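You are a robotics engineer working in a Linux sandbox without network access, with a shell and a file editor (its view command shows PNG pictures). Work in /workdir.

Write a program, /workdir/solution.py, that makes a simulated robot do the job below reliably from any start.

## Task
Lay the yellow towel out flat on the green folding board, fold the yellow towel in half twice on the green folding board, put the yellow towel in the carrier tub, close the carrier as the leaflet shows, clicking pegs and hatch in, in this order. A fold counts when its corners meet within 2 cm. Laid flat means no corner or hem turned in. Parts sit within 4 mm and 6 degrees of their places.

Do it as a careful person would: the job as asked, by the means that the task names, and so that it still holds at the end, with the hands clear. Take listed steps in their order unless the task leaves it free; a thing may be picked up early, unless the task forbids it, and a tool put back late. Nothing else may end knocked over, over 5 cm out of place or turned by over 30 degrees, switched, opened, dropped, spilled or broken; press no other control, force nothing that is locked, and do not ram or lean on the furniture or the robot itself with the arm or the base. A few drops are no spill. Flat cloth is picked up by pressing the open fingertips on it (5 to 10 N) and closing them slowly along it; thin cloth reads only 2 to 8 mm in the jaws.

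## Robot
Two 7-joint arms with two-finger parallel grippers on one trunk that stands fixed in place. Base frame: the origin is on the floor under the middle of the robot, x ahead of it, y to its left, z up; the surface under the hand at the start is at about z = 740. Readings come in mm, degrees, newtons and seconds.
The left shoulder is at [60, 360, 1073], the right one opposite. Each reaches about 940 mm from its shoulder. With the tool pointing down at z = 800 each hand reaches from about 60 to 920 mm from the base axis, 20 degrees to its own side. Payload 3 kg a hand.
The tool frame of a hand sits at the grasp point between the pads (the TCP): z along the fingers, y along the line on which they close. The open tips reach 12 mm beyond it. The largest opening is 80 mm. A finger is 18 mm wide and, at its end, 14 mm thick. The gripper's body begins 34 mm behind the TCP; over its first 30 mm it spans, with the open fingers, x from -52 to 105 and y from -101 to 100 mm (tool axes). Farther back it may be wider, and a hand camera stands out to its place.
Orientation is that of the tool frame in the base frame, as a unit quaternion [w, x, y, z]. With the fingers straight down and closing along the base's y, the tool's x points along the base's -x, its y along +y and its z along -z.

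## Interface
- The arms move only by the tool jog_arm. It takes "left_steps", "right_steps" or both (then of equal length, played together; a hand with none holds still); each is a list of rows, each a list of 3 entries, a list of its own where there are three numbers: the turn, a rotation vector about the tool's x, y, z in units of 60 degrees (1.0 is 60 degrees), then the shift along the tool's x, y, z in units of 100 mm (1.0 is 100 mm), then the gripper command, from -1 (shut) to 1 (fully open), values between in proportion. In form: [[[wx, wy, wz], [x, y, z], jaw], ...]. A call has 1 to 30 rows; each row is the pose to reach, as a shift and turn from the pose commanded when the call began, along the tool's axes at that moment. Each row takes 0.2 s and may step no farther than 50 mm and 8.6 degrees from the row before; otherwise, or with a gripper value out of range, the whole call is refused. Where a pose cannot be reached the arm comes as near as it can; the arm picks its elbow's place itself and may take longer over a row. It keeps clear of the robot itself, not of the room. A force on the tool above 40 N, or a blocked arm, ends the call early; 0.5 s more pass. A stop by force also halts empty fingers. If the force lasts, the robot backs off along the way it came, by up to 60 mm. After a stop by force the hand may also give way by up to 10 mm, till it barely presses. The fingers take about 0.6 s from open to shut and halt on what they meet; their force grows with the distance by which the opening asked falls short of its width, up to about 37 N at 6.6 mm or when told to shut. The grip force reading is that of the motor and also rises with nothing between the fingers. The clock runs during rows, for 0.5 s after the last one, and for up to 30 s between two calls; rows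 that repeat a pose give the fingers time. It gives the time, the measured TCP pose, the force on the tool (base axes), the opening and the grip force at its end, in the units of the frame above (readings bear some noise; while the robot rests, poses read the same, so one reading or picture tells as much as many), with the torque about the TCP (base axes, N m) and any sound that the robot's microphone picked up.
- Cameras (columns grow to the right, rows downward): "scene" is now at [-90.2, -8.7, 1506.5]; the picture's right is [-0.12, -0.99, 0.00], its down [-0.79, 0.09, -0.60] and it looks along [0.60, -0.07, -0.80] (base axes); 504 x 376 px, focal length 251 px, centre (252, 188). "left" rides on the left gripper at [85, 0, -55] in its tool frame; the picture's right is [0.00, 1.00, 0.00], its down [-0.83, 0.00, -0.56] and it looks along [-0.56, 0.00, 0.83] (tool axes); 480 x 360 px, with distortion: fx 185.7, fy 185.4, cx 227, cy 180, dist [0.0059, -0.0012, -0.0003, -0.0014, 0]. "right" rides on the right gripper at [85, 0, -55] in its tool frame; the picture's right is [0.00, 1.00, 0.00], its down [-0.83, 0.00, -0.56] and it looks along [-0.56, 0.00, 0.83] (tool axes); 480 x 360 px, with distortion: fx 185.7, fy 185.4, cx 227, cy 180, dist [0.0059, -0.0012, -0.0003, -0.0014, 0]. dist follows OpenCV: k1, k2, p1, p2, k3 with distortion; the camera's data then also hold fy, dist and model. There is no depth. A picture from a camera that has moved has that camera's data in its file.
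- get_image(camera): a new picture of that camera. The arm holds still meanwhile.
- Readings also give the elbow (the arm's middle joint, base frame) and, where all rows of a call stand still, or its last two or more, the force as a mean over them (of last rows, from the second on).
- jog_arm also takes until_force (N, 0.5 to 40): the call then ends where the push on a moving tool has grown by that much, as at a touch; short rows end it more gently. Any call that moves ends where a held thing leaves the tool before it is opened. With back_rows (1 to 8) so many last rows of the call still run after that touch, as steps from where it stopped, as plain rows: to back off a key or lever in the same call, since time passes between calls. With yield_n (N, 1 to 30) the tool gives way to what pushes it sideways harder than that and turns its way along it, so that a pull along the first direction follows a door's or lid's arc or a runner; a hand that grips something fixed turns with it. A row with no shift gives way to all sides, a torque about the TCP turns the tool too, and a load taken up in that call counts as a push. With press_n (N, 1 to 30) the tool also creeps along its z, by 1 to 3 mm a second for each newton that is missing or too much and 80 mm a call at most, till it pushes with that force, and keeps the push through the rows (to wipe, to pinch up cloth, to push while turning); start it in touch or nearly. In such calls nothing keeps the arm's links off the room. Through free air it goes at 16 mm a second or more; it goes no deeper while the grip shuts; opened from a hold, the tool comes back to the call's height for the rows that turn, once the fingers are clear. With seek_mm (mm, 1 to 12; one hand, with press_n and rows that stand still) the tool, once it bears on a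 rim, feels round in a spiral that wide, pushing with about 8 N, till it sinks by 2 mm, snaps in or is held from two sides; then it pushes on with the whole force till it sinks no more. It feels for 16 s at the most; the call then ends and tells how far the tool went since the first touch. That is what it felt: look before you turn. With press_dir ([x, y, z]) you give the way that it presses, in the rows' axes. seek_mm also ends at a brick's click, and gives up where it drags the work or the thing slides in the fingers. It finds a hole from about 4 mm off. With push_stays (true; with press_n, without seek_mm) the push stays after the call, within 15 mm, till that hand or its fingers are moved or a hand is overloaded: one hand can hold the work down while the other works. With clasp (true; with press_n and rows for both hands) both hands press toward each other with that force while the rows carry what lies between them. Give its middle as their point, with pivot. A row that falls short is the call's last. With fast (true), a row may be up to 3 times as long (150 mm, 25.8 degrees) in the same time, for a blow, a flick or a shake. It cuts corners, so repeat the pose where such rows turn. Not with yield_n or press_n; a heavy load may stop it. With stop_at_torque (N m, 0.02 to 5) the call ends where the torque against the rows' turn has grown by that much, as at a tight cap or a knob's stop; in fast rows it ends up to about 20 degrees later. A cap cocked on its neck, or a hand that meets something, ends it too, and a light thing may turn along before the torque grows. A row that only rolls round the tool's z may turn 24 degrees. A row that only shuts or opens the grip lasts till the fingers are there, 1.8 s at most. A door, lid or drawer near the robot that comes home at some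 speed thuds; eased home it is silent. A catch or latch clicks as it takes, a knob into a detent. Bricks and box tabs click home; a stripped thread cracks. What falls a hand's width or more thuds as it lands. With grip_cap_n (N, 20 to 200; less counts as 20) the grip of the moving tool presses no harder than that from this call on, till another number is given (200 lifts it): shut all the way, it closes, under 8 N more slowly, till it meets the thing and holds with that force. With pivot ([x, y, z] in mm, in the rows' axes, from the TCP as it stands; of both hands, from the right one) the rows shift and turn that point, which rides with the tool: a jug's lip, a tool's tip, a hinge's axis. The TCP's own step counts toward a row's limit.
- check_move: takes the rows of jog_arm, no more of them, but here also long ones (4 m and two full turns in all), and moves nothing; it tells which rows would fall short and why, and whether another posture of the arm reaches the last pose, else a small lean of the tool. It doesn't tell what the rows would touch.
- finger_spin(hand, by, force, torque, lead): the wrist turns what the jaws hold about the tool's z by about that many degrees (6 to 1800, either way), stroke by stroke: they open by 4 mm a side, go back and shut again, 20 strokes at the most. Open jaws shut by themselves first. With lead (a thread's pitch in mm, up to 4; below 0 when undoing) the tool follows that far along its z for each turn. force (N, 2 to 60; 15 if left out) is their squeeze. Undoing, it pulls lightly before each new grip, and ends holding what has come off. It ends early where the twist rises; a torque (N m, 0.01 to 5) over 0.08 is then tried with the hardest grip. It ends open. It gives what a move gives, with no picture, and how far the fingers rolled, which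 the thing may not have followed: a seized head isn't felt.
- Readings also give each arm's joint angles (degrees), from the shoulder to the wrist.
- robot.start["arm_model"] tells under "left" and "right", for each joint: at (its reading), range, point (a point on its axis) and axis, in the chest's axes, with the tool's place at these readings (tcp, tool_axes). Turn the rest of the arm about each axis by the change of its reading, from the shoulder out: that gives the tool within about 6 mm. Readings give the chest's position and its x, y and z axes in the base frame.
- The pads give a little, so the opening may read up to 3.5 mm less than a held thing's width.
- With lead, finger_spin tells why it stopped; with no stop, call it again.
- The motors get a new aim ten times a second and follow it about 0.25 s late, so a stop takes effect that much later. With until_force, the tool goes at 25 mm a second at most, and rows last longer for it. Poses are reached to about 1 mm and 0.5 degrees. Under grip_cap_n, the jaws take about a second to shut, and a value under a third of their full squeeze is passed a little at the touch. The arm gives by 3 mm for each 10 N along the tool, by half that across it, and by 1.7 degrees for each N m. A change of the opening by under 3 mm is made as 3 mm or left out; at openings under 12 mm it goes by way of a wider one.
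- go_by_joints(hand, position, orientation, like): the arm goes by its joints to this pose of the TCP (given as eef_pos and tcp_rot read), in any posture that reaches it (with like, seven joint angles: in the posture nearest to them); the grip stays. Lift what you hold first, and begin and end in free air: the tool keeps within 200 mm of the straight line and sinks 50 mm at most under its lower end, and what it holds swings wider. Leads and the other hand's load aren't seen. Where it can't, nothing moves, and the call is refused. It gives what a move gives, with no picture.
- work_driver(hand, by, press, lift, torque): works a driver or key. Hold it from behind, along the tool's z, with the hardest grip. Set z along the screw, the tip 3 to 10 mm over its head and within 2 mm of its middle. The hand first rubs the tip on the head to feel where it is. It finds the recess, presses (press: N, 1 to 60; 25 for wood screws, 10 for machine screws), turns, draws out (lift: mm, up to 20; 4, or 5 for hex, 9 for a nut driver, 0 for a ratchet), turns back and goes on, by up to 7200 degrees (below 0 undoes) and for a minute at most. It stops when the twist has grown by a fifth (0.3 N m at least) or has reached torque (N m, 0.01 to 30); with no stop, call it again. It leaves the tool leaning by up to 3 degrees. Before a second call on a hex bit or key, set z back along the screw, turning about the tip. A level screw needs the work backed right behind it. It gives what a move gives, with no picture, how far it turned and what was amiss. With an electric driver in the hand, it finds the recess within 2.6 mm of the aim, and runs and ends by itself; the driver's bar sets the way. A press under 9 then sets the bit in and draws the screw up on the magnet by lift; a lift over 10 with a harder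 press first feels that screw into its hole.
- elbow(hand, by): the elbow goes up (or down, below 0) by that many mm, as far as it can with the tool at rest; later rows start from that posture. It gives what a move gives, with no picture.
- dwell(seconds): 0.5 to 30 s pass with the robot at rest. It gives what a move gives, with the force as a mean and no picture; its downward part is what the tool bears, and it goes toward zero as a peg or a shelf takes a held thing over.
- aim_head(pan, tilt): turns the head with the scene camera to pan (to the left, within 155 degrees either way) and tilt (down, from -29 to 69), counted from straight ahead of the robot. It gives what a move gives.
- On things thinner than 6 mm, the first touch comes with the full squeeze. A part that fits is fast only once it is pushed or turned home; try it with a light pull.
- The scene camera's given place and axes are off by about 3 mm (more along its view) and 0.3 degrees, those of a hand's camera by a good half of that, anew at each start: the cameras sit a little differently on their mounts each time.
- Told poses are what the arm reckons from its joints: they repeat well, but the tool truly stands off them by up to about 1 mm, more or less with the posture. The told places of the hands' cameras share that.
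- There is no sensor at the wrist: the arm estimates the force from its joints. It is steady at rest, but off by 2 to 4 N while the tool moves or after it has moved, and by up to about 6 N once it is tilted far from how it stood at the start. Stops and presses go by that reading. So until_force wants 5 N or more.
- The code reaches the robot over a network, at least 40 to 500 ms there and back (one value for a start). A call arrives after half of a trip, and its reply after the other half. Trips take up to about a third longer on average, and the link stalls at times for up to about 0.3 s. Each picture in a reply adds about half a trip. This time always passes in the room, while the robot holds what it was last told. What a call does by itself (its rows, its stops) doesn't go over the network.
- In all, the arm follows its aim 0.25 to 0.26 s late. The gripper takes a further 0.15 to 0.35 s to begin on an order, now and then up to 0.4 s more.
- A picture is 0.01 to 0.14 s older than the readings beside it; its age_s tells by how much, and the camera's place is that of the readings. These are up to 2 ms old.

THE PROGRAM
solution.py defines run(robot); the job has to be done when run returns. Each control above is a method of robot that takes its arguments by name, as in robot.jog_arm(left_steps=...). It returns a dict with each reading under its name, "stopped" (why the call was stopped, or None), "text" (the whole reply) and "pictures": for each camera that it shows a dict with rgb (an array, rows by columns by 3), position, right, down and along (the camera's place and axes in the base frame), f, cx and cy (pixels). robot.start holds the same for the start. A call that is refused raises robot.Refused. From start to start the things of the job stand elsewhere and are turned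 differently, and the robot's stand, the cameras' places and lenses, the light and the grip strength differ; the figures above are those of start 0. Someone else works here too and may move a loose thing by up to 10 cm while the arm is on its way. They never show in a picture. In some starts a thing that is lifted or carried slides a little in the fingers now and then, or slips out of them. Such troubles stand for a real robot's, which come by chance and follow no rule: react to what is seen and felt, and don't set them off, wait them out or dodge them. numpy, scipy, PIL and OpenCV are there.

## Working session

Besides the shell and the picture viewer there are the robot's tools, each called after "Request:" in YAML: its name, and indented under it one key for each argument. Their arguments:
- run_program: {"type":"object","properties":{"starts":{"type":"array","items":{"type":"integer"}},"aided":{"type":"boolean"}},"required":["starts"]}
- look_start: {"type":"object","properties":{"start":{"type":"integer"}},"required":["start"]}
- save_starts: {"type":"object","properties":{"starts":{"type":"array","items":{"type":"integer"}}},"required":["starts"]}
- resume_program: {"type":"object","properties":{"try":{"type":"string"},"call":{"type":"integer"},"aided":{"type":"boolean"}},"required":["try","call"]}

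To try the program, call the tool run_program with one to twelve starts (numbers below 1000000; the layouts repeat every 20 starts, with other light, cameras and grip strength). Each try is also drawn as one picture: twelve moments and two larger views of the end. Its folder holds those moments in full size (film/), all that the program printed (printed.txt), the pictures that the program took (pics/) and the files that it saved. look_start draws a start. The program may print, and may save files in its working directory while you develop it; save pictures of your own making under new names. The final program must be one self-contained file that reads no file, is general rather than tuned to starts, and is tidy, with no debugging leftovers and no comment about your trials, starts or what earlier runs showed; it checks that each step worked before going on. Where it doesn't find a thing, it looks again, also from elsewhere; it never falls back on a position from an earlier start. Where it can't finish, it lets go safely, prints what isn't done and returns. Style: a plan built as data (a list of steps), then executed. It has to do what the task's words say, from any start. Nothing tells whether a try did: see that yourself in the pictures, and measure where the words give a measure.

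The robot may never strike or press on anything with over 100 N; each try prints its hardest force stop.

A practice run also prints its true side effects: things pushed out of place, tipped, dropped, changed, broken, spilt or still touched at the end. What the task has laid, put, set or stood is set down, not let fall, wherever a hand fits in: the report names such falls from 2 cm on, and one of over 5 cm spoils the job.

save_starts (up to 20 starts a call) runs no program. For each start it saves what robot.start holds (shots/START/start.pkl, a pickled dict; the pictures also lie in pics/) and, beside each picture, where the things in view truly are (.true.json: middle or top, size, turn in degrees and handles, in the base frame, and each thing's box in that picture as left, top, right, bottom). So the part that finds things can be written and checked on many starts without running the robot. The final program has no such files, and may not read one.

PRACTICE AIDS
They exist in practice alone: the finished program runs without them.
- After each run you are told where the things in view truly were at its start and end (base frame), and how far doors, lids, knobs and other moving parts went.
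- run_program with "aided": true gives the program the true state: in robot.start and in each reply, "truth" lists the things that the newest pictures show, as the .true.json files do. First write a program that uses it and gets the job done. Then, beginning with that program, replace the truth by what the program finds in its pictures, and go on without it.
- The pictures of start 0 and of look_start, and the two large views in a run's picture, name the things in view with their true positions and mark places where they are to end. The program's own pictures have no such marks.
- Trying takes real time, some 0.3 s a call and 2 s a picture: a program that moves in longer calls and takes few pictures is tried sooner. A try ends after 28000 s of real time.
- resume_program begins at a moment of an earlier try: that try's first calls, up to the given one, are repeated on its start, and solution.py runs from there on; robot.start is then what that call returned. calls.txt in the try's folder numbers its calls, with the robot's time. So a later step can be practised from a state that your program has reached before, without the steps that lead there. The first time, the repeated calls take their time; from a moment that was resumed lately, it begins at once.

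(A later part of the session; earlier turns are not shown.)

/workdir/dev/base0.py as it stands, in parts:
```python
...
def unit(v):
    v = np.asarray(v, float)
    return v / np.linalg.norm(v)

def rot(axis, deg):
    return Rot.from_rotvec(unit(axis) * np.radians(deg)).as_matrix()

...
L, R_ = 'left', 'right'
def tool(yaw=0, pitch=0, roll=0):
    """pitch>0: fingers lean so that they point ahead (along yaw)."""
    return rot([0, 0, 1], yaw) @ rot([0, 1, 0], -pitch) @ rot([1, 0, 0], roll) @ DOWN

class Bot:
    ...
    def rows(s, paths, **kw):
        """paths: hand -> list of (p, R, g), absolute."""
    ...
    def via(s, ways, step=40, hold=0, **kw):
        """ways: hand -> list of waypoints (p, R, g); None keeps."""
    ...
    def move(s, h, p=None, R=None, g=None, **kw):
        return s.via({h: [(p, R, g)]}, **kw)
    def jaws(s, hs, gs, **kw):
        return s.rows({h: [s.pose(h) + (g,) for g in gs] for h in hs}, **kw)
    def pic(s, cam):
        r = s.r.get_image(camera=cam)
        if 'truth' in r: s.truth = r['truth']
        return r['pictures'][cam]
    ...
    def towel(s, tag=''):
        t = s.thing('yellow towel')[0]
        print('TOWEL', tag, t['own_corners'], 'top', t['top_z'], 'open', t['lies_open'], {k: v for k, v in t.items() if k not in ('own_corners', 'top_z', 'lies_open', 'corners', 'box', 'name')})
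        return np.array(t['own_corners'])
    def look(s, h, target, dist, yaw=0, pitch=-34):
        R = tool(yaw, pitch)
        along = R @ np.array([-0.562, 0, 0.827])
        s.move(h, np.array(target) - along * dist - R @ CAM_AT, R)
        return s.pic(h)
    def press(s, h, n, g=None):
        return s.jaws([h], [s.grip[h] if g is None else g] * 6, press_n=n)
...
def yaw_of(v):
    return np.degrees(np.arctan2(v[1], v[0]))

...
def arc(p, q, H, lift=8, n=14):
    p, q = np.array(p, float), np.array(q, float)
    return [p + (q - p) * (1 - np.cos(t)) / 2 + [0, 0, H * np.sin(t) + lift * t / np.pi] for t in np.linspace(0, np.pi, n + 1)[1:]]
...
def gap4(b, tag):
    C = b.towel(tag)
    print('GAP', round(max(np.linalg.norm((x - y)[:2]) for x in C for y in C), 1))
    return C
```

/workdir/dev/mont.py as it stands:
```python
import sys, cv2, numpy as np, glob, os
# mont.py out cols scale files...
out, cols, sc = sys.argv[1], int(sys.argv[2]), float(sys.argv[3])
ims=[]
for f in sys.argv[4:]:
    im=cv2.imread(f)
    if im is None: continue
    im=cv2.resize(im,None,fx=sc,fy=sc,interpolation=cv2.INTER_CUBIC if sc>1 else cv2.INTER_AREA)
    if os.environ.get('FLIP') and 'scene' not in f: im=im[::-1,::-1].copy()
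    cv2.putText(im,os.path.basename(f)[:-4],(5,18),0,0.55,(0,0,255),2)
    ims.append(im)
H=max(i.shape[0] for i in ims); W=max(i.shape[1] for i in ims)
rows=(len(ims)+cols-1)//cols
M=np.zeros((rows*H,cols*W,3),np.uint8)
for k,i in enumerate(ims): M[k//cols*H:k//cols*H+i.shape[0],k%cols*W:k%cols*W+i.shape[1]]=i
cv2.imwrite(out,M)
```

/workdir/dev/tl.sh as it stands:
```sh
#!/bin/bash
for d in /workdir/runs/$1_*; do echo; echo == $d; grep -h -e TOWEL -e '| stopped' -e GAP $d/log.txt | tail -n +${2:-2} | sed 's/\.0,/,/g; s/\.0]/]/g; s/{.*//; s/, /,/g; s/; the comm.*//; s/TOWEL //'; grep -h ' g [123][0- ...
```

View /workdir/v/a.png

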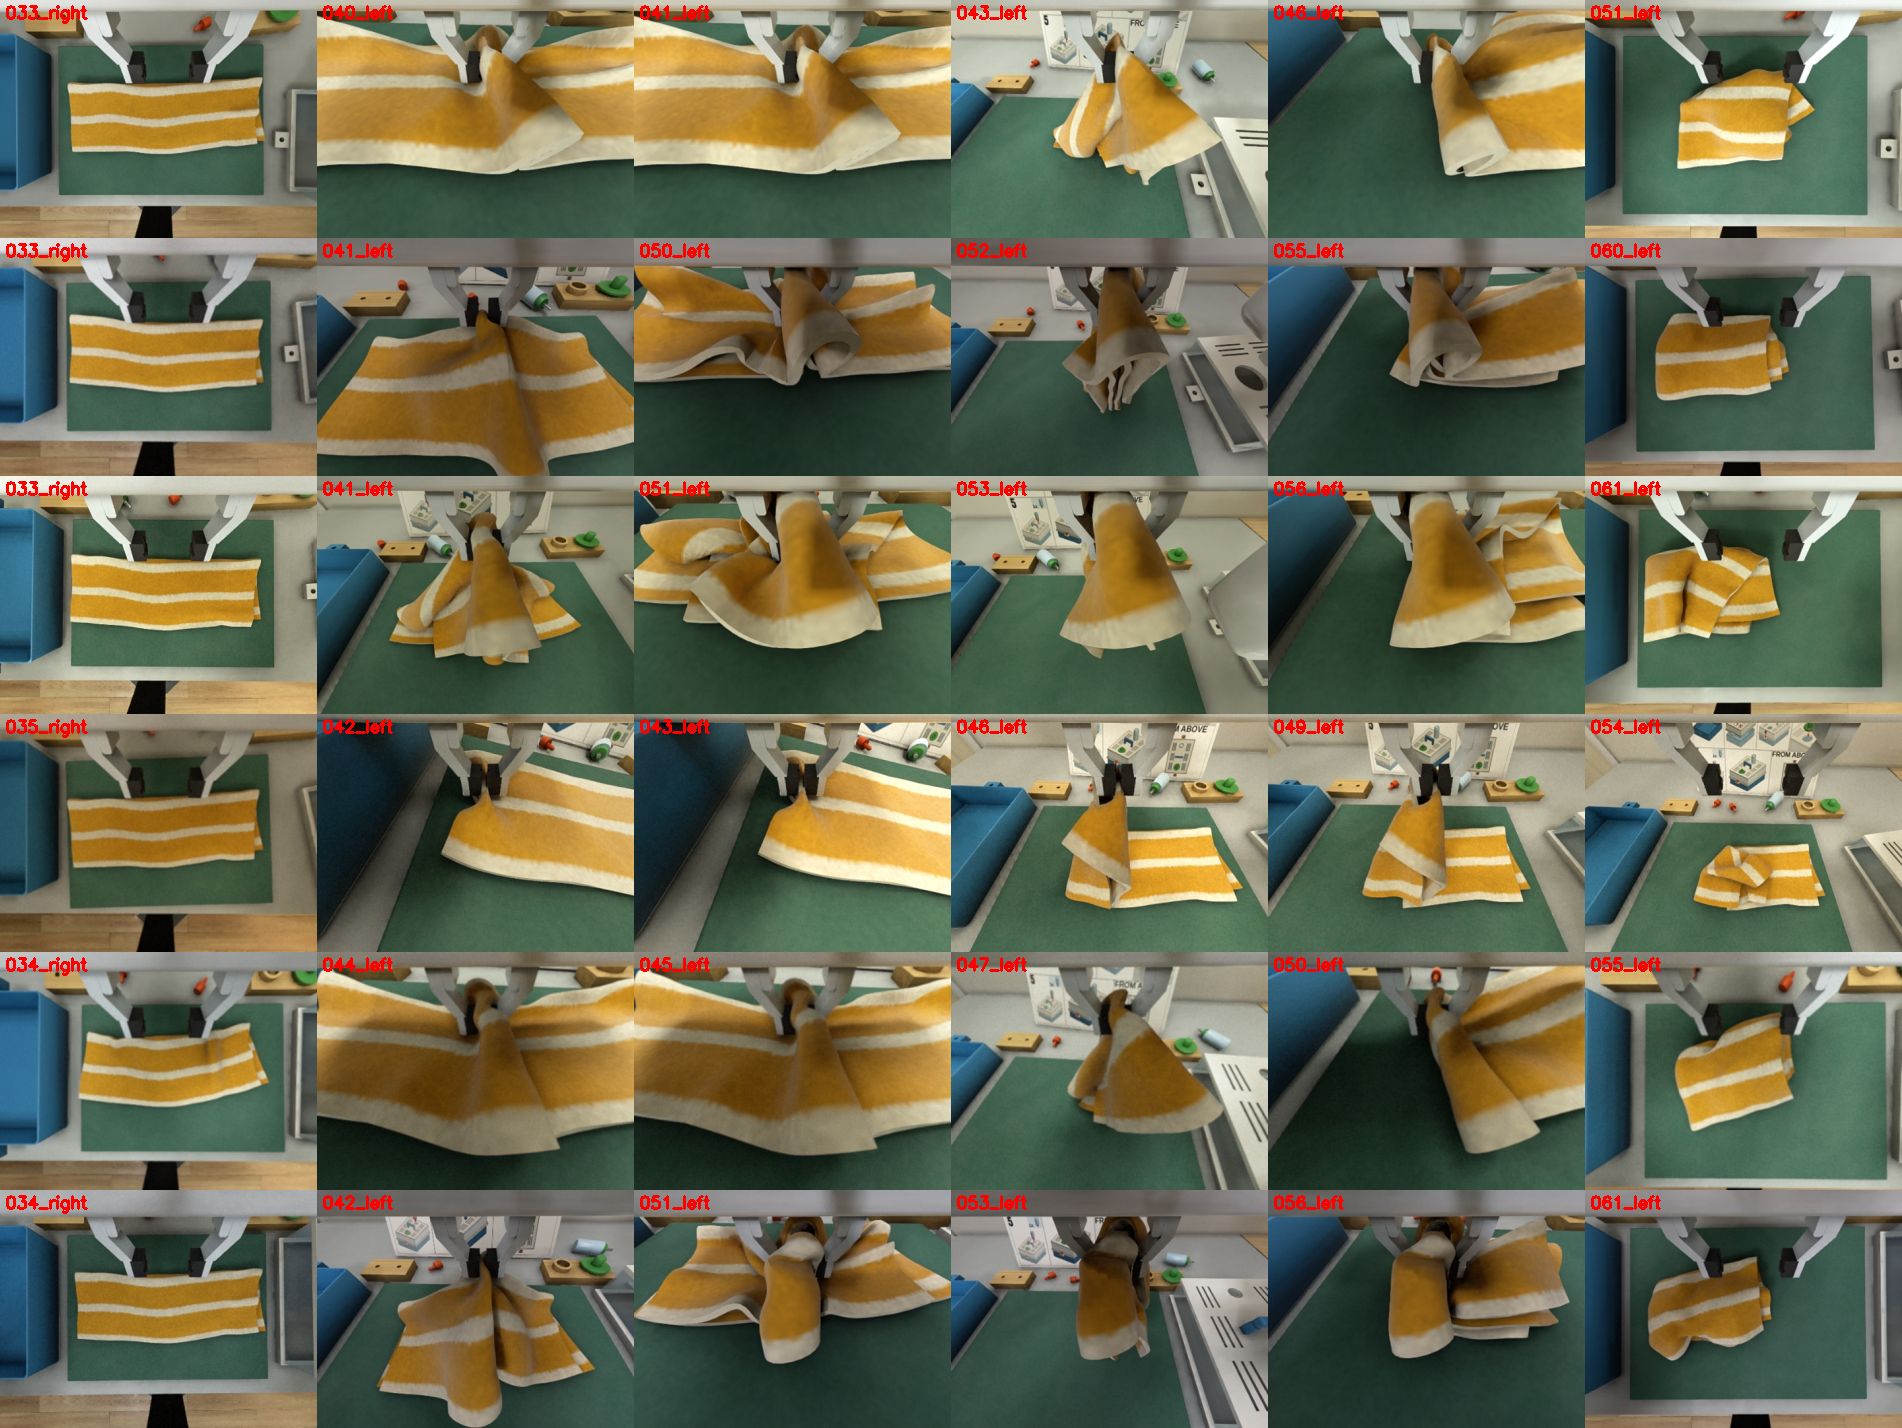

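```bash
cd /workdir/dev
grep -n get_image ../runs/007_start10/calls.txt | head -4
cat > e7.py <<'EOF'
def close_rows(b, h, path, n):
    """rows that shut the jaws; goes on after a false stop"""
    for k in range(5):
        r = b.rows({h: path}, press_n=n)
        if not r['stopped']: return
        o = b.last[h + '_opening']
        rest = [x for x in path if x[2] < o - 1] or path[-3:]
        dz = b.pose(h)[0][2] - rest[0][0][2]
        path = [(p + [0, 0, dz], R, g) for p, R, g in rest]
def run(robot):
    b = Bot(robot)
    fr, fl, nl, nr = b.towel()
    a = (fr + nr) / 2; c = (fl + nl) / 2
    ey = unit((c - a) * [1, 1, 0]); ex = np.cross(ey, [0, 0, 1]); y0 = yaw_of(ex)
    h = R_
    W = 60
    edge = a + ex * 55
    def pose(w, inner):
        # inner finger's inner edge rests on the stack at `inner`, outer finger's heel on the board
        r = min(13, np.degrees(np.arcsin(7.8 / (w + 14))))
        R = rot(ex, r) @ tool(y0)
        return inner - R @ [0, w / 2, 12], R
    inner = np.array([*(edge + ey * (W - 9))[:2], 763.8])
    p, R = pose(W, inner)
    b.via({h: [(p + [0, 0, 50], R, W), (p + [0, 0, 3], R, W)]}, step=30)
    b.press(h, 7)
    b.pic(h)
    inner[2] += b.pose(h)[0][2] - p[2]
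    close_rows(b, h, [pose(w, inner) + (w,) for w in np.arange(W - 3.5, 20, -3.5)] + [pose(20, inner) + (w,) for w in (16, 12, 8, 4, 0, 0, 0)], 7)
    b.pic(h); b.towel('pinched')
    p = b.pose(h)[0]; q = c + ex * 55 - ey * 50; q[2] = p[2]
    A = arc(p, q, 115, 20, 24)
    b.move(h, A[1], tool(y0), step=10)
    b.rows({h: [(x, tool(y0), 0) for x in A[2:12]]})
    b.pic(h); b.towel('half2')
    b.rows({h: [(x, rot(ex, -20 * (k + 1) / 12) @ tool(y0), 0) for k, x in enumerate(A[12:])]})
    b.pic(h); b.towel('over2')
    b.jaws([h], [20, 35, 45, 45, 45])
    b.pic(h); b.towel('open')
    b.move(h, b.pose(h)[0] - b.pose(h)[1][:, 2] * 70, step=15)
    b.look(h, c + ex * 20 - ey * 80, 200)
    gap4(b, 'fold2')
EOF
cat base0.py e7.py > ../solution.py; cat > last.sh <<'EOF'
#!/bin/bash
# montage of the newest run's pictures + its towel log
d=$(ls -d /workdir/runs/* | tail -1); n=$(basename $d | cut -c1-3); /workdir/dev/tl.sh $n 1; echo
F=($(ls $d/pics/*.png | grep -v /000_)); N=${1:-6}; FLIP=1 python3 /workdir/dev/mont.py /workdir/v/a.png ${2:-3} ${3:-0.8} ${F[@]: -$N}
EOF
chmod +x last.sh
```

```text
14:14 28.5 s get_image
19:19 42.1 s get_image
25:25 56.4 s get_image
31:31 72.3 s get_image
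```

```bash
cd /workdir; ls; ls dev runs; wc -l dev/*.py
```

```text
dev
pics
runs
shots
solution.py
start0
v
dev:
base0.py
e1.py
e2.py
e3.py
e4.py
e5.py
e6.py
e7.py
last.sh
m1.py
mont.py
tl.sh
vt.py

runs:
002_start0
003_start0
004_start0
004_start1
004_start2
005_start1
005_start10
005_start16
005_start19
005_start4
005_start6
006_start1
006_start10
006_start4
006_start6
007_start1
007_start10
007_start11
007_start19
007_start4
007_start6
  167 dev/base0.py
   28 dev/e1.py
   19 dev/e2.py
   36 dev/e3.py
   43 dev/e4.py
   38 dev/e5.py
   48 dev/e6.py
   42 dev/e7.py
   16 dev/m1.py
   16 dev/mont.py
   51 dev/vt.py
  504 total
```

```bash
cd /workdir/dev; cat base0.py; echo ------; cat e7.py; cat vt.py; cat last.sh tl.sh
```

```text
import time
import numpy as np
import cv2
from scipy.spatial.transform import Rotation as Rot

def print(*a):
    with open('log.txt', 'a') as f: f.write(' '.join(str(x) for x in a) + '\n')

def unit(v):
    v = np.asarray(v, float)
    return v / np.linalg.norm(v)

def rot(axis, deg):
    return Rot.from_rotvec(unit(axis) * np.radians(deg)).as_matrix()

DOWN = np.diag([-1.0, 1.0, -1.0])
CAM_AT = np.array([85.0, 0, -55])
L, R_ = 'left', 'right'

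def tool(yaw=0, pitch=0, roll=0):
    """pitch>0: fingers lean so that they point ahead (along yaw)."""
    return rot([0, 0, 1], yaw) @ rot([0, 1, 0], -pitch) @ rot([1, 0, 0], roll) @ DOWN

class Bot:
    def __init__(s, robot):
        s.r = robot
        s.last = robot.start
        s.grip = {h: (robot.start[h + '_opening'] if robot.start[h + '_gripper_force'] < 15 else 0) for h in ('left', 'right')}
        s.truth = robot.start.get('truth')
    def pose(s, h):
        q = s.last[h + '_tcp_rot']
        return np.array(s.last[h + '_eef_pos'], float), Rot.from_quat([q[1], q[2], q[3], q[0]]).as_matrix()
    def report(s, hs, t, tg={}):
        for h in hs:
            p1, R1 = s.pose(h)
            print(h[0], p1.round(1), 'err', (p1 - tg[h]).round(1) if h in tg else '', 'F', s.last[h + '_contact_force'], 'op', s.last[h+'_opening'], 'g', s.last[h+'_gripper_force'], 'stop', s.last['stopped'], 'J', np.round(s.last[h + '_joint angles']).astype(int).tolist(), 't %.1f r %.1f' % (s.last['time'], time.time() - t))
        for l in s.last['text'].split('\n'):
            if not l.startswith(('left_', 'right_', 'chest', 'head', 'time', 'left joints', 'right joints', 'truth')): print('    |', l[:300])
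    def rows(s, paths, **kw):
        """paths: hand -> list of (p, R, g), absolute."""
        n = len(next(iter(paths.values())))
        for k in range(0, n, 30):
            a = {}
            for h, path in paths.items():
                p0, R0 = s.pose(h) if k == 0 else path[k - 1][:2]
                a[h + '_steps'] = [[(np.degrees(Rot.from_matrix(R0.T @ R).as_rotvec()) / 60).tolist(), (R0.T @ (np.array(p) - p0) / 100).tolist(), g / 40 - 1] for p, R, g in path[k:k + 30]]
                s.grip[h] = path[k:k + 30][-1][2]
            t = time.time()
            s.last = s.r.jog_arm(**a, **kw)
            s.report(paths, t, {h: np.array(paths[h][k:k + 30][-1][0]) for h in paths})
            if s.last['stopped']: break
        return s.last
    def via(s, ways, step=40, hold=0, **kw):
        """ways: hand -> list of waypoints (p, R, g); None keeps."""
        cur = {h: s.pose(h) + (s.grip[h],) for h in ways}
        paths = {h: [] for h in ways}
        for i in range(len(next(iter(ways.values())))):
            nx = {}
            n = 1
            for h in ways:
                w = list(ways[h][i]) + [None] * 2
                nx[h] = tuple(cur[h][j] if w[j] is None else (np.array(w[j], float) if j < 2 else w[j]) for j in range(3))
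                n = max(n, np.linalg.norm(nx[h][0] - cur[h][0]) / step, np.degrees(Rot.from_matrix(cur[h][1].T @ nx[h][1]).magnitude()) / 8)
            n = int(np.ceil(n))
            for h in ways:
                rv = Rot.from_matrix(cur[h][1].T @ nx[h][1]).as_rotvec()
                paths[h] += [(cur[h][0] + (nx[h][0] - cur[h][0]) * k / n, cur[h][1] @ Rot.from_rotvec(rv * k / n).as_matrix(), nx[h][2]) for k in range(1, n + 1)]
            cur = nx
        for h in ways: paths[h] += [paths[h][-1]] * hold
        return s.rows(paths, **kw)
    def move(s, h, p=None, R=None, g=None, **kw):
        return s.via({h: [(p, R, g)]}, **kw)
    def jaws(s, hs, gs, **kw):
        return s.rows({h: [s.pose(h) + (g,) for g in gs] for h in hs}, **kw)
    def pic(s, cam):
        r = s.r.get_image(camera=cam)
        if 'truth' in r: s.truth = r['truth']
        return r['pictures'][cam]
    def thing(s, name):
        t = s.truth['things'] if isinstance(s.truth, dict) else s.truth
        return [x for x in t if x['name'] == name and 'centre' in x]
    def towel(s, tag=''):
        t = s.thing('yellow towel')[0]
        print('TOWEL', tag, t['own_corners'], 'top', t['top_z'], 'open', t['lies_open'], {k: v for k, v in t.items() if k not in ('own_corners', 'top_z', 'lies_open', 'corners', 'box', 'name')})
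        return np.array(t['own_corners'])
    def look(s, h, target, dist, yaw=0, pitch=-34):
        R = tool(yaw, pitch)
        along = R @ np.array([-0.562, 0, 0.827])
        s.move(h, np.array(target) - along * dist - R @ CAM_AT, R)
        return s.pic(h)
    def press(s, h, n, g=None):
        return s.jaws([h], [s.grip[h] if g is None else g] * 6, press_n=n)
    def pinch(s, h, xy, R, W, n=7, z=756 + 8, pics=True):
        s.move(h, [xy[0], xy[1], z + 50], R, W)
        s.move(h, [xy[0], xy[1], z + 14], R, W, step=20)
        s.press(h, n)
        for k in range(4):
            o = s.last[h + '_opening']
            r = s.jaws([h], list(np.arange(o - 3.5, 0, -3.5)) + [0] * 4, press_n=n)
            if not r['stopped']: break
        if pics: s.pic(h)
def yaw_of(v):
    return np.degrees(np.arctan2(v[1], v[0]))

def flatten(b):
    C = b.towel()
    fr, fl, fc, nr = C
    ex = unit(fr - nr); ey = np.cross([0, 0, 1], ex)
    mid = (fr + nr) / 2 + ey * 12 - ex * 25
    Rr = tool(yaw_of(ex) - 90)
    b.via({L: [([fc[0] + 20, fc[1] + 200, 950], tool(0), 40)], R_: [([mid[0], mid[1], 830], Rr, 80)]})
    b.move(R_, [mid[0], mid[1], 775], step=20)
    b.press(R_, 6)
    b.move(R_, b.pose(R_)[0] - ey * 52, step=6, press_n=6)
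    b.move(R_, b.pose(R_)[0] + [0, 0, 60], step=20)
    b.move(R_, [450, -350, 950], tool(0))
    goal = fl - ex * 258
    u = unit((goal - fc) * [1, 1, 0])
    b.pinch(L, fc + u * 10, tool(yaw_of(u) - 90), 30, n=6, pics=False)
    p, _ = b.pose(L)
    D = np.linalg.norm((goal - fc)[:2]) - 20
    b.via({L: [(p + [0, 0, 25],), (p + u * D * 0.5 + [0, 0, 55],), (p + u * D + [0, 0, 10],)]}, step=15)
    b.move(L, g=40, hold=3)
    b.move(L, b.pose(L)[0] + u * 10 + [0, 0, 60], step=20)
    b.pic('scene')
    return b.towel('flat')
def both_pinch(b, P, Rs, W, n=6, z=759):
    b.via({h: [([P[h][0], P[h][1], z + 50], Rs[h], W), ([P[h][0], P[h][1], z + 15], Rs[h], W)] for h in P}, step=30)
    b.jaws(list(P), [W] * 6, press_n=n)
    for k in range(4):
        o = max(b.last[h + '_opening'] for h in P)
        r = b.jaws(list(P), list(np.arange(o - 3.5, 0, -3.5)) + [0] * 4, press_n=n)
        if not r['stopped']: break
def arc(p, q, H, lift=8, n=14):
    p, q = np.array(p, float), np.array(q, float)
    return [p + (q - p) * (1 - np.cos(t)) / 2 + [0, 0, H * np.sin(t) + lift * t / np.pi] for t in np.linspace(0, np.pi, n + 1)[1:]]
def lay_path(top, d, H, z_end, R0, tilt, drag=35, n=14):
    """from hanging at `top` (ends just clear), lay along d."""
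    ax = np.cross([0, 0, 1], d)
    out = [(top + d * drag * k / 4 + [0, 0, -22 * k / 4], R0, 0) for k in range(1, 5)]
    s = out[-1][0]; h = s[2] - z_end
    for t in np.linspace(0, 1, n + 1)[1:]:
        out.append((s + d * H * (0.5 * t + 0.5 * np.sin(t * np.pi / 2)) + [0, 0, -h * t], rot(ax, tilt * t) @ R0, 0))
    return out
def fold1(b, squeeze=0):
    fr, fl, nl, nr = flatten(b)
    ex = unit((fr + fl - nr - nl) * [1, 1, 0]); ey = unit((fl + nl - fr - nr) * [1, 1, 0]); ex = np.cross(ey, [0, 0, 1]); y0 = yaw_of(ex)
    P = {L: (nl + fl) / 2 - ey * 28, R_: (nr + fr) / 2 + ey * 28}
    Rs = {L: tool(y0 + 90), R_: tool(y0 - 90)}
    both_pinch(b, P, Rs, 44, 7)
    top = {h: np.array([*(P[h] - ex * 80 + ey * 8)[:2], 756 + 12 + 135]) for h in P}
    b.via({h: [(b.pose(h)[0] + [0, 0, 135],), (top[h],)] for h in P}, step=20)
    b.pic('scene'); b.towel('hung')
    b.rows({h: lay_path(top[h], ex, 110, 756 + 12 + 10, Rs[h], 0) for h in P})
    if squeeze:
        b.via({h: [(b.pose(h)[0] + ey * squeeze * (1 if h == R_ else -1),)] for h in P}, step=8)
    b.jaws([L, R_], [12, 24, 36, 36, 36])
    b.via({h: [(b.pose(h)[0] - b.pose(h)[1][:, 2] * 60,)] for h in P}, step=15)
    b.via({L: [([450, 400, 950], tool(0))], R_: [([450, -200, 950], tool(0))]})
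    b.look(R_, (fr + nl) / 2, 240)
    fr, fl, nl, nr = C = b.towel('fold1')
    print('GAP', np.linalg.norm((fl - nl)[:2]).round(1), np.linalg.norm((fr - nr)[:2]).round(1))
    return C
def gap4(b, tag):
    C = b.towel(tag)
    print('GAP', round(max(np.linalg.norm((x - y)[:2]) for x in C for y in C), 1))
    return C
------
def close_rows(b, h, path, n):
    """rows that shut the jaws; goes on after a false stop"""
    for k in range(5):
        r = b.rows({h: path}, press_n=n)
        if not r['stopped']: return
        o = b.last[h + '_opening']
        rest = [x for x in path if x[2] < o - 1] or path[-3:]
        dz = b.pose(h)[0][2] - rest[0][0][2]
        path = [(p + [0, 0, dz], R, g) for p, R, g in rest]
def run(robot):
    b = Bot(robot)
    fr, fl, nl, nr = b.towel()
    a = (fr + nr) / 2; c = (fl + nl) / 2
    ey = unit((c - a) * [1, 1, 0]); ex = np.cross(ey, [0, 0, 1]); y0 = yaw_of(ex)
    h = R_
    W = 60
    edge = a + ex * 55
    def pose(w, inner):
        # inner finger's inner edge rests on the stack at `inner`, outer finger's heel on the board
        r = min(13, np.degrees(np.arcsin(7.8 / (w + 14))))
        R = rot(ex, r) @ tool(y0)
        return inner - R @ [0, w / 2, 12], R
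    inner = np.array([*(edge + ey * (W - 9))[:2], 763.8])
    p, R = pose(W, inner)
    b.via({h: [(p + [0, 0, 50], R, W), (p + [0, 0, 3], R, W)]}, step=30)
    b.press(h, 7)
    b.pic(h)
    inner[2] += b.pose(h)[0][2] - p[2]
    close_rows(b, h, [pose(w, inner) + (w,) for w in np.arange(W - 3.5, 20, -3.5)] + [pose(20, inner) + (w,) for w in (16, 12, 8, 4, 0, 0, 0)], 7)
    b.pic(h); b.towel('pinched')
    p = b.pose(h)[0]; q = c + ex * 55 - ey * 50; q[2] = p[2]
    A = arc(p, q, 115, 20, 24)
    b.move(h, A[1], tool(y0), step=10)
    b.rows({h: [(x, tool(y0), 0) for x in A[2:12]]})
    b.pic(h); b.towel('half2')
    b.rows({h: [(x, rot(ex, -20 * (k + 1) / 12) @ tool(y0), 0) for k, x in enumerate(A[12:])]})
    b.pic(h); b.towel('over2')
    b.jaws([h], [20, 35, 45, 45, 45])
    b.pic(h); b.towel('open')
    b.move(h, b.pose(h)[0] - b.pose(h)[1][:, 2] * 70, step=15)
    b.look(h, c + ex * 20 - ey * 80, 200)
    gap4(b, 'fold2')
import json, cv2, numpy as np
def load(path):
    d=json.load(open(path[:-4]+'.json'))
    d={k:(np.array(v,float) if isinstance(v,list) else v) for k,v in d.items()}
    d['rgb']=cv2.imread(path)[...,::-1].copy()
    return d
def KD(p):
    return np.array([[p['f'],0,p['cx']],[0,p.get('fy',p['f']),p['cy']],[0,0,1.]]), np.array(p.get('dist',np.zeros(5)),float)
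def proj(p,X):
    X=np.asarray(X,float); d=X-p['position']
    z=d@p['along']; x=d@p['right']/z; y=d@p['down']/z
    K,(k1,k2,p1,p2,k3)=KD(p); r2=x*x+y*y; g=1+r2*(k1+r2*(k2+r2*k3))
    xd=x*g+2*p1*x*y+p2*(r2+2*x*x); yd=y*g+p1*(r2+2*y*y)+2*p2*x*y
    return np.stack([K[0,0]*xd+K[0,2],K[1,1]*yd+K[1,2]],-1)
def ray(p,uv):
    K,D=KD(p); n=cv2.undistortPoints(np.asarray(uv,float).reshape(-1,1,2),K,D).reshape(-1,2)
    return (n[:,:1]*p['right']+n[:,1:]*p['down']+p['along']).reshape(np.shape(uv)[:-1]+(3,))
def onz(p,uv,z):
    r=ray(p,uv); return p['position']+r*((z-p['position'][2])/r[...,2:])
def plane(p,o,a,b,ra,rb,res):
    """picture of the plane o + u a + v b; columns u in ra, rows v in rb"""
    u=np.arange(ra[0],ra[1],res); v=np.arange(rb[0],rb[1],res)
    X=np.array(o,float)+u[None,:,None]*np.array(a,float)+v[:,None,None]*np.array(b,float)
    m=proj(p,X).astype(np.float32)
    return cv2.remap(p['rgb'],m[...,0],m[...,1],cv2.INTER_CUBIC)
def top(p,c,z,w,h,res,grid=10):
    im=plane(p,[c[0],c[1],z],[0,-1,0],[-1,0,0],(-w,w),(-h,h),res).copy()
    return gridded(im,w,h,res,grid)
def gridded(im,w,h,res,grid):
    if grid:
        ov=im.copy()
        for k in range(-int(w//grid),int(w//grid)+1):
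            x=int(round((k*grid+w)/res)); cv2.line(ov,(x,0),(x,9999),(255,0,0) if k==0 else (255,255,0) if k%5==0 else (0,255,255),1)
        for k in range(-int(h//grid),int(h//grid)+1):
            y=int(round((k*grid+h)/res)); cv2.line(ov,(0,y),(9999,y),(255,0,0) if k==0 else (255,255,0) if k%5==0 else (0,255,255),1)
        im=cv2.addWeighted(im,0.7,ov,0.3,0)
    return im
def save(name,ims,cols=None):
    if not isinstance(ims,list): ims=[ims]
    cols=cols or len(ims)
    H=max(i.shape[0] for i in ims); W=max(i.shape[1] for i in ims); rows=(len(ims)+cols-1)//cols
    M=np.zeros((rows*H,cols*W,3),np.uint8)
    for k,i in enumerate(ims):
        if i.ndim==2: i=np.dstack([i]*3)
        M[k//cols*H:k//cols*H+i.shape[0],k%cols*W:k%cols*W+i.shape[1]]=i
    cv2.imwrite('/workdir/v/'+name+'.png',M[...,::-1])
def tri(obs):
    A=np.zeros((3,3));b=np.zeros(3)
    for p,uv in obs:
        r=ray(p,np.array(uv,float)); r/=np.linalg.norm(r); M=np.eye(3)-np.outer(r,r); A+=M; b+=M@p['position']
    return np.linalg.solve(A,b)
#!/bin/bash
# montage of the newest run's pictures + its towel log
d=$(ls -d /workdir/runs/* | tail -1); n=$(basename $d | cut -c1-3); /workdir/dev/tl.sh $n 1; echo
F=($(ls $d/pics/*.png | grep -v /000_)); N=${1:-6}; FLIP=1 python3 /workdir/dev/mont.py /workdir/v/a.png ${2:-3} ${3:-0.8} ${F[@]: -$N}
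#!/bin/bash
for d in /workdir/runs/$1_*; do echo; echo == $d; grep -h -e TOWEL -e '| stopped' -e GAP $d/log.txt | tail -n +${2:-2} | sed 's/\.0,/,/g; s/\.0]/]/g; s/{.*//; s/, /,/g; s/; the comm.*//; s/TOWEL //'; grep -h ' g [123][0-9]\.' $d/log.txt | grep -o ' op [0-9.]*' | tr -d '\nop'; done
```

Request:
resume_program:
  try: "007_start10"
  call: 25
  aided: true

```text
start 10: the program ran to its end; ended at 80 s after 15 calls; force stops 1, the hardest at 40 N; side effects: none; picture: runs/008_start10/film.png
truly, at the start (base frame, mm): yellow towel middle [485.0, -55.0, 764.0], its own corners [[613.0, -196.0, 759.0], [615.0, 109.0, 759.0], [446.0, -21.0, 764.0], [355.0, -182.0, 759.0]], 76% lying open; green folding board top [481.0, -53.0, 756.0], turned 91.0 degrees; carrier tub top [498.0, 278.0, 744.0], turned -90.0 degrees; carrier cover middle [502.0, -449.0, 795.0], turned -174.0 degrees; drinking bottle middle [690.0, -158.0, 757.0], turned 116.0 degrees; cover peg middle [694.0, -33.0, 750.0], turned -150.0 degrees; cover peg middle [767.0, 145.0, 750.0], turned 22.0 degrees; feeding hatch middle [700.0, -315.0, 776.0], turned 87.0 degrees; peg block middle [685.0, 163.0, 751.0], turned -90.0 degrees; carrier tub middle [498.0, 278.0, 771.0], turned -90.0 degrees; green folding board middle [481.0, -53.0, 748.0], turned -89.0 degrees; bottle block middle [701.0, -282.0, 757.0], turned -93.0 degrees; leaflet middle [866.0, -141.0, 873.0], turned -94.0 degrees
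truly, at the end (base frame, mm): yellow towel middle [489.0, 40.0, 769.0], its own corners [[440.0, 127.0, 778.0], [440.0, 123.0, 759.0], [428.0, 128.0, 766.0], [437.0, 135.0, 772.0]], 27% lying open; green folding board top [481.0, -53.0, 756.0], turned 91.0 degrees; carrier tub top [498.0, 278.0, 744.0], turned -90.0 degrees; carrier cover middle [502.0, -449.0, 795.0], turned -174.0 degrees; drinking bottle middle [690.0, -158.0, 757.0], turned 116.0 degrees; cover peg middle [694.0, -33.0, 750.0], turned -150.0 degrees; cover peg middle [767.0, 145.0, 750.0], turned 22.0 degrees; feeding hatch middle [700.0, -315.0, 776.0], turned 87.0 degrees; green folding board middle [481.0, -53.0, 748.0], turned -89.0 degrees; carrier tub middle [498.0, 278.0, 771.0], turned -90.0 degrees; peg block middle [685.0, 163.0, 751.0], turned -90.0 degrees; bottle block middle [701.0, -282.0, 757.0], turned -93.0 degrees; leaflet middle [866.0, -141.0, 873.0], turned -94.0 degrees
```

```bash
cd /workdir; dev/last.sh 6 3 0.9
```

```text
== /workdir/runs/008_start10
 [[433,-235,764],[440,122,759],[431,133,767],[428,-220,765]] top 775.0 open 0.53 
pinched [[454,-219,778],[440,123,759],[429,131,767],[440,-215,783]] top 793.0 open 0.5 
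half2 [[444,-78,899],[440,123,759],[428,127,768],[430,-60,916]] top 918.0 open 0.32 
    | stopped in row 12 (right hand): the force on the tool passed its limit at 40 N (the readings are from after the stop)
over2 [[443,56,799],[440,123,759],[428,127,768],[438,105,814]] top 818.0 open 0.27 
open [[441,112,804],[440,123,759],[428,127,768],[440,129,792]] top 813.0 open 0.27 
fold2 [[440,127,778],[440,123,759],[428,128,766],[437,135,772]] top 795.0 open 0.27 
GAP 13.0
  8.6  7.0  7.0  7.0
```

View /workdir/v/a.png

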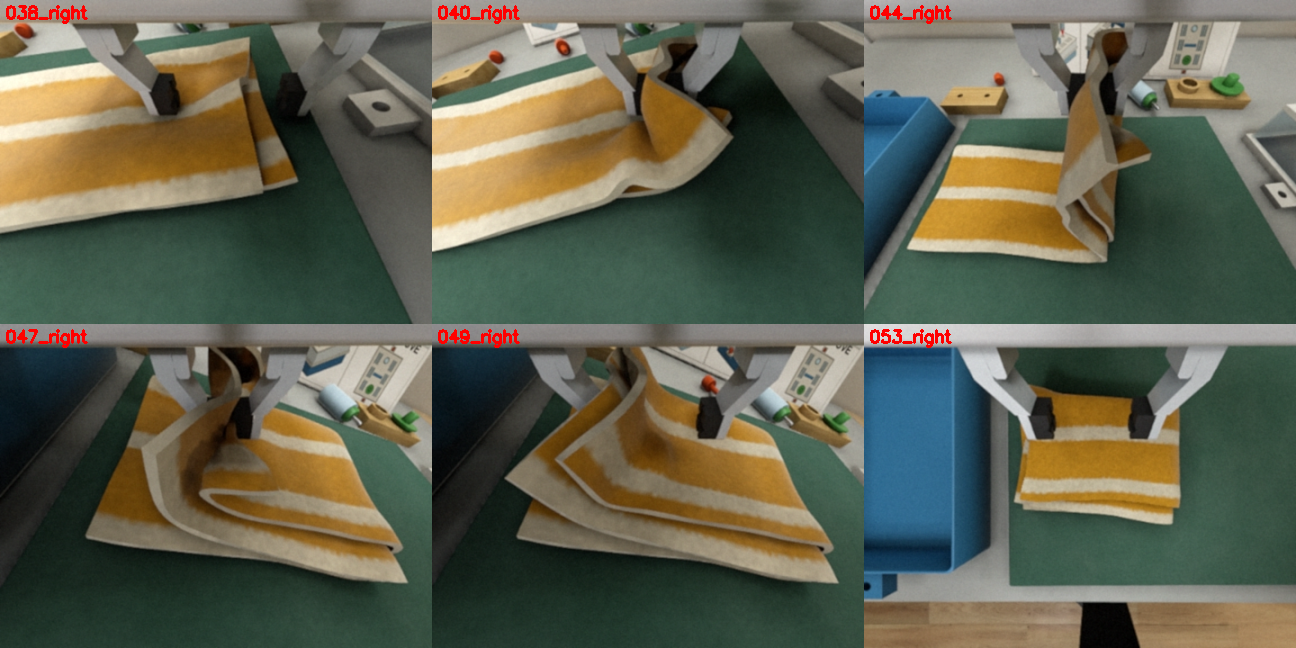

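```bash
cd /workdir; cat runs/008_start10/log.txt | cut -c1-230 | grep -v TOWEL
```

```text
r [ 485.5 -209.1  776.6] err [-0.3 -0.7  1. ] F [-1.4, -0.2, 1.1] op 60.2 g 0.1 stop None J [20, 22, 2, 145, 24, 12, -1] t 58.9 r 2.1
r [ 485.6 -208.4  772.5] err [ 0.1  0.7 -4.1] F [-2.1, -2.7, 8.4] op 60.2 g 0.0 stop None J [20, 22, 2, 145, 24, 12, 0] t 60.8 r 3.9
r [ 487.1 -189.8  774.3] err [ 1.1 -0.1  1.1] F [1.2, -3.1, 6.5] op 8.6 g 18.6 stop None J [6, 24, 16, 144, 35, 11, -13] t 65.5 r 12.0
r [ 485.5 -185.1  803.1] err [-1.6  0.2 -2.6] F [0.4, -0.3, -1.1] op 7.0 g 14.2 stop None J [33, 18, -9, 144, 9, 18, 17] t 67.2 r 4.2
r [488.9 -55.2 899.4] err [0.5 1.3 0.1] F [-0.1, -0.4, -0.1] op 7.0 g 13.5 stop None J [43, 12, -7, 132, 2, 37, 34] t 69.9 r 7.5
r [490.7  77.  798.2] err [0.9 0.3 3.9] F [-0.5, -0.1, 0.6] op 7.0 g 14.3 stop stopped in row 12 (right hand): the force on the tool passed its limit at 40 N (the readings are from after the stop); the commanded pose is now the me
    | stops so far: 1, the hardest at 40 N
    | stopped in row 12 (right hand): the force on the tool passed its limit at 40 N (the readings are from after the stop); the commanded pose is now the measured one
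r [490.8  76.8 798.4] err [ 0.1 -0.2  0.2] F [-0.8, -0.8, -1.6] op 45.1 g 0.1 stop None J [56, 41, -9, 99, -8, 55, 56] t 76.1 r 6.3
    | stops so far: 1, the hardest at 40 N
r [490.4  99.8 864.1] err [-0.4 -0.3 -0.3] F [-0.3, -2.2, 0.2] op 45.1 g 0.1 stop None J [57, 37, -8, 95, -8, 64, 55] t 78.1 r 3.6
    | stops so far: 1, the hardest at 40 N
r [494.3  46.9 869.6] err [ 0.9 -0.3 -0.2] F [0.1, -0.8, -1.6] op 45.1 g 0.0 stop None J [35, 38, 2, 92, 19, 78, 29] t 79.9 r 1.0
    | stops so far: 1, the hardest at 40 N
GAP 13.0
```

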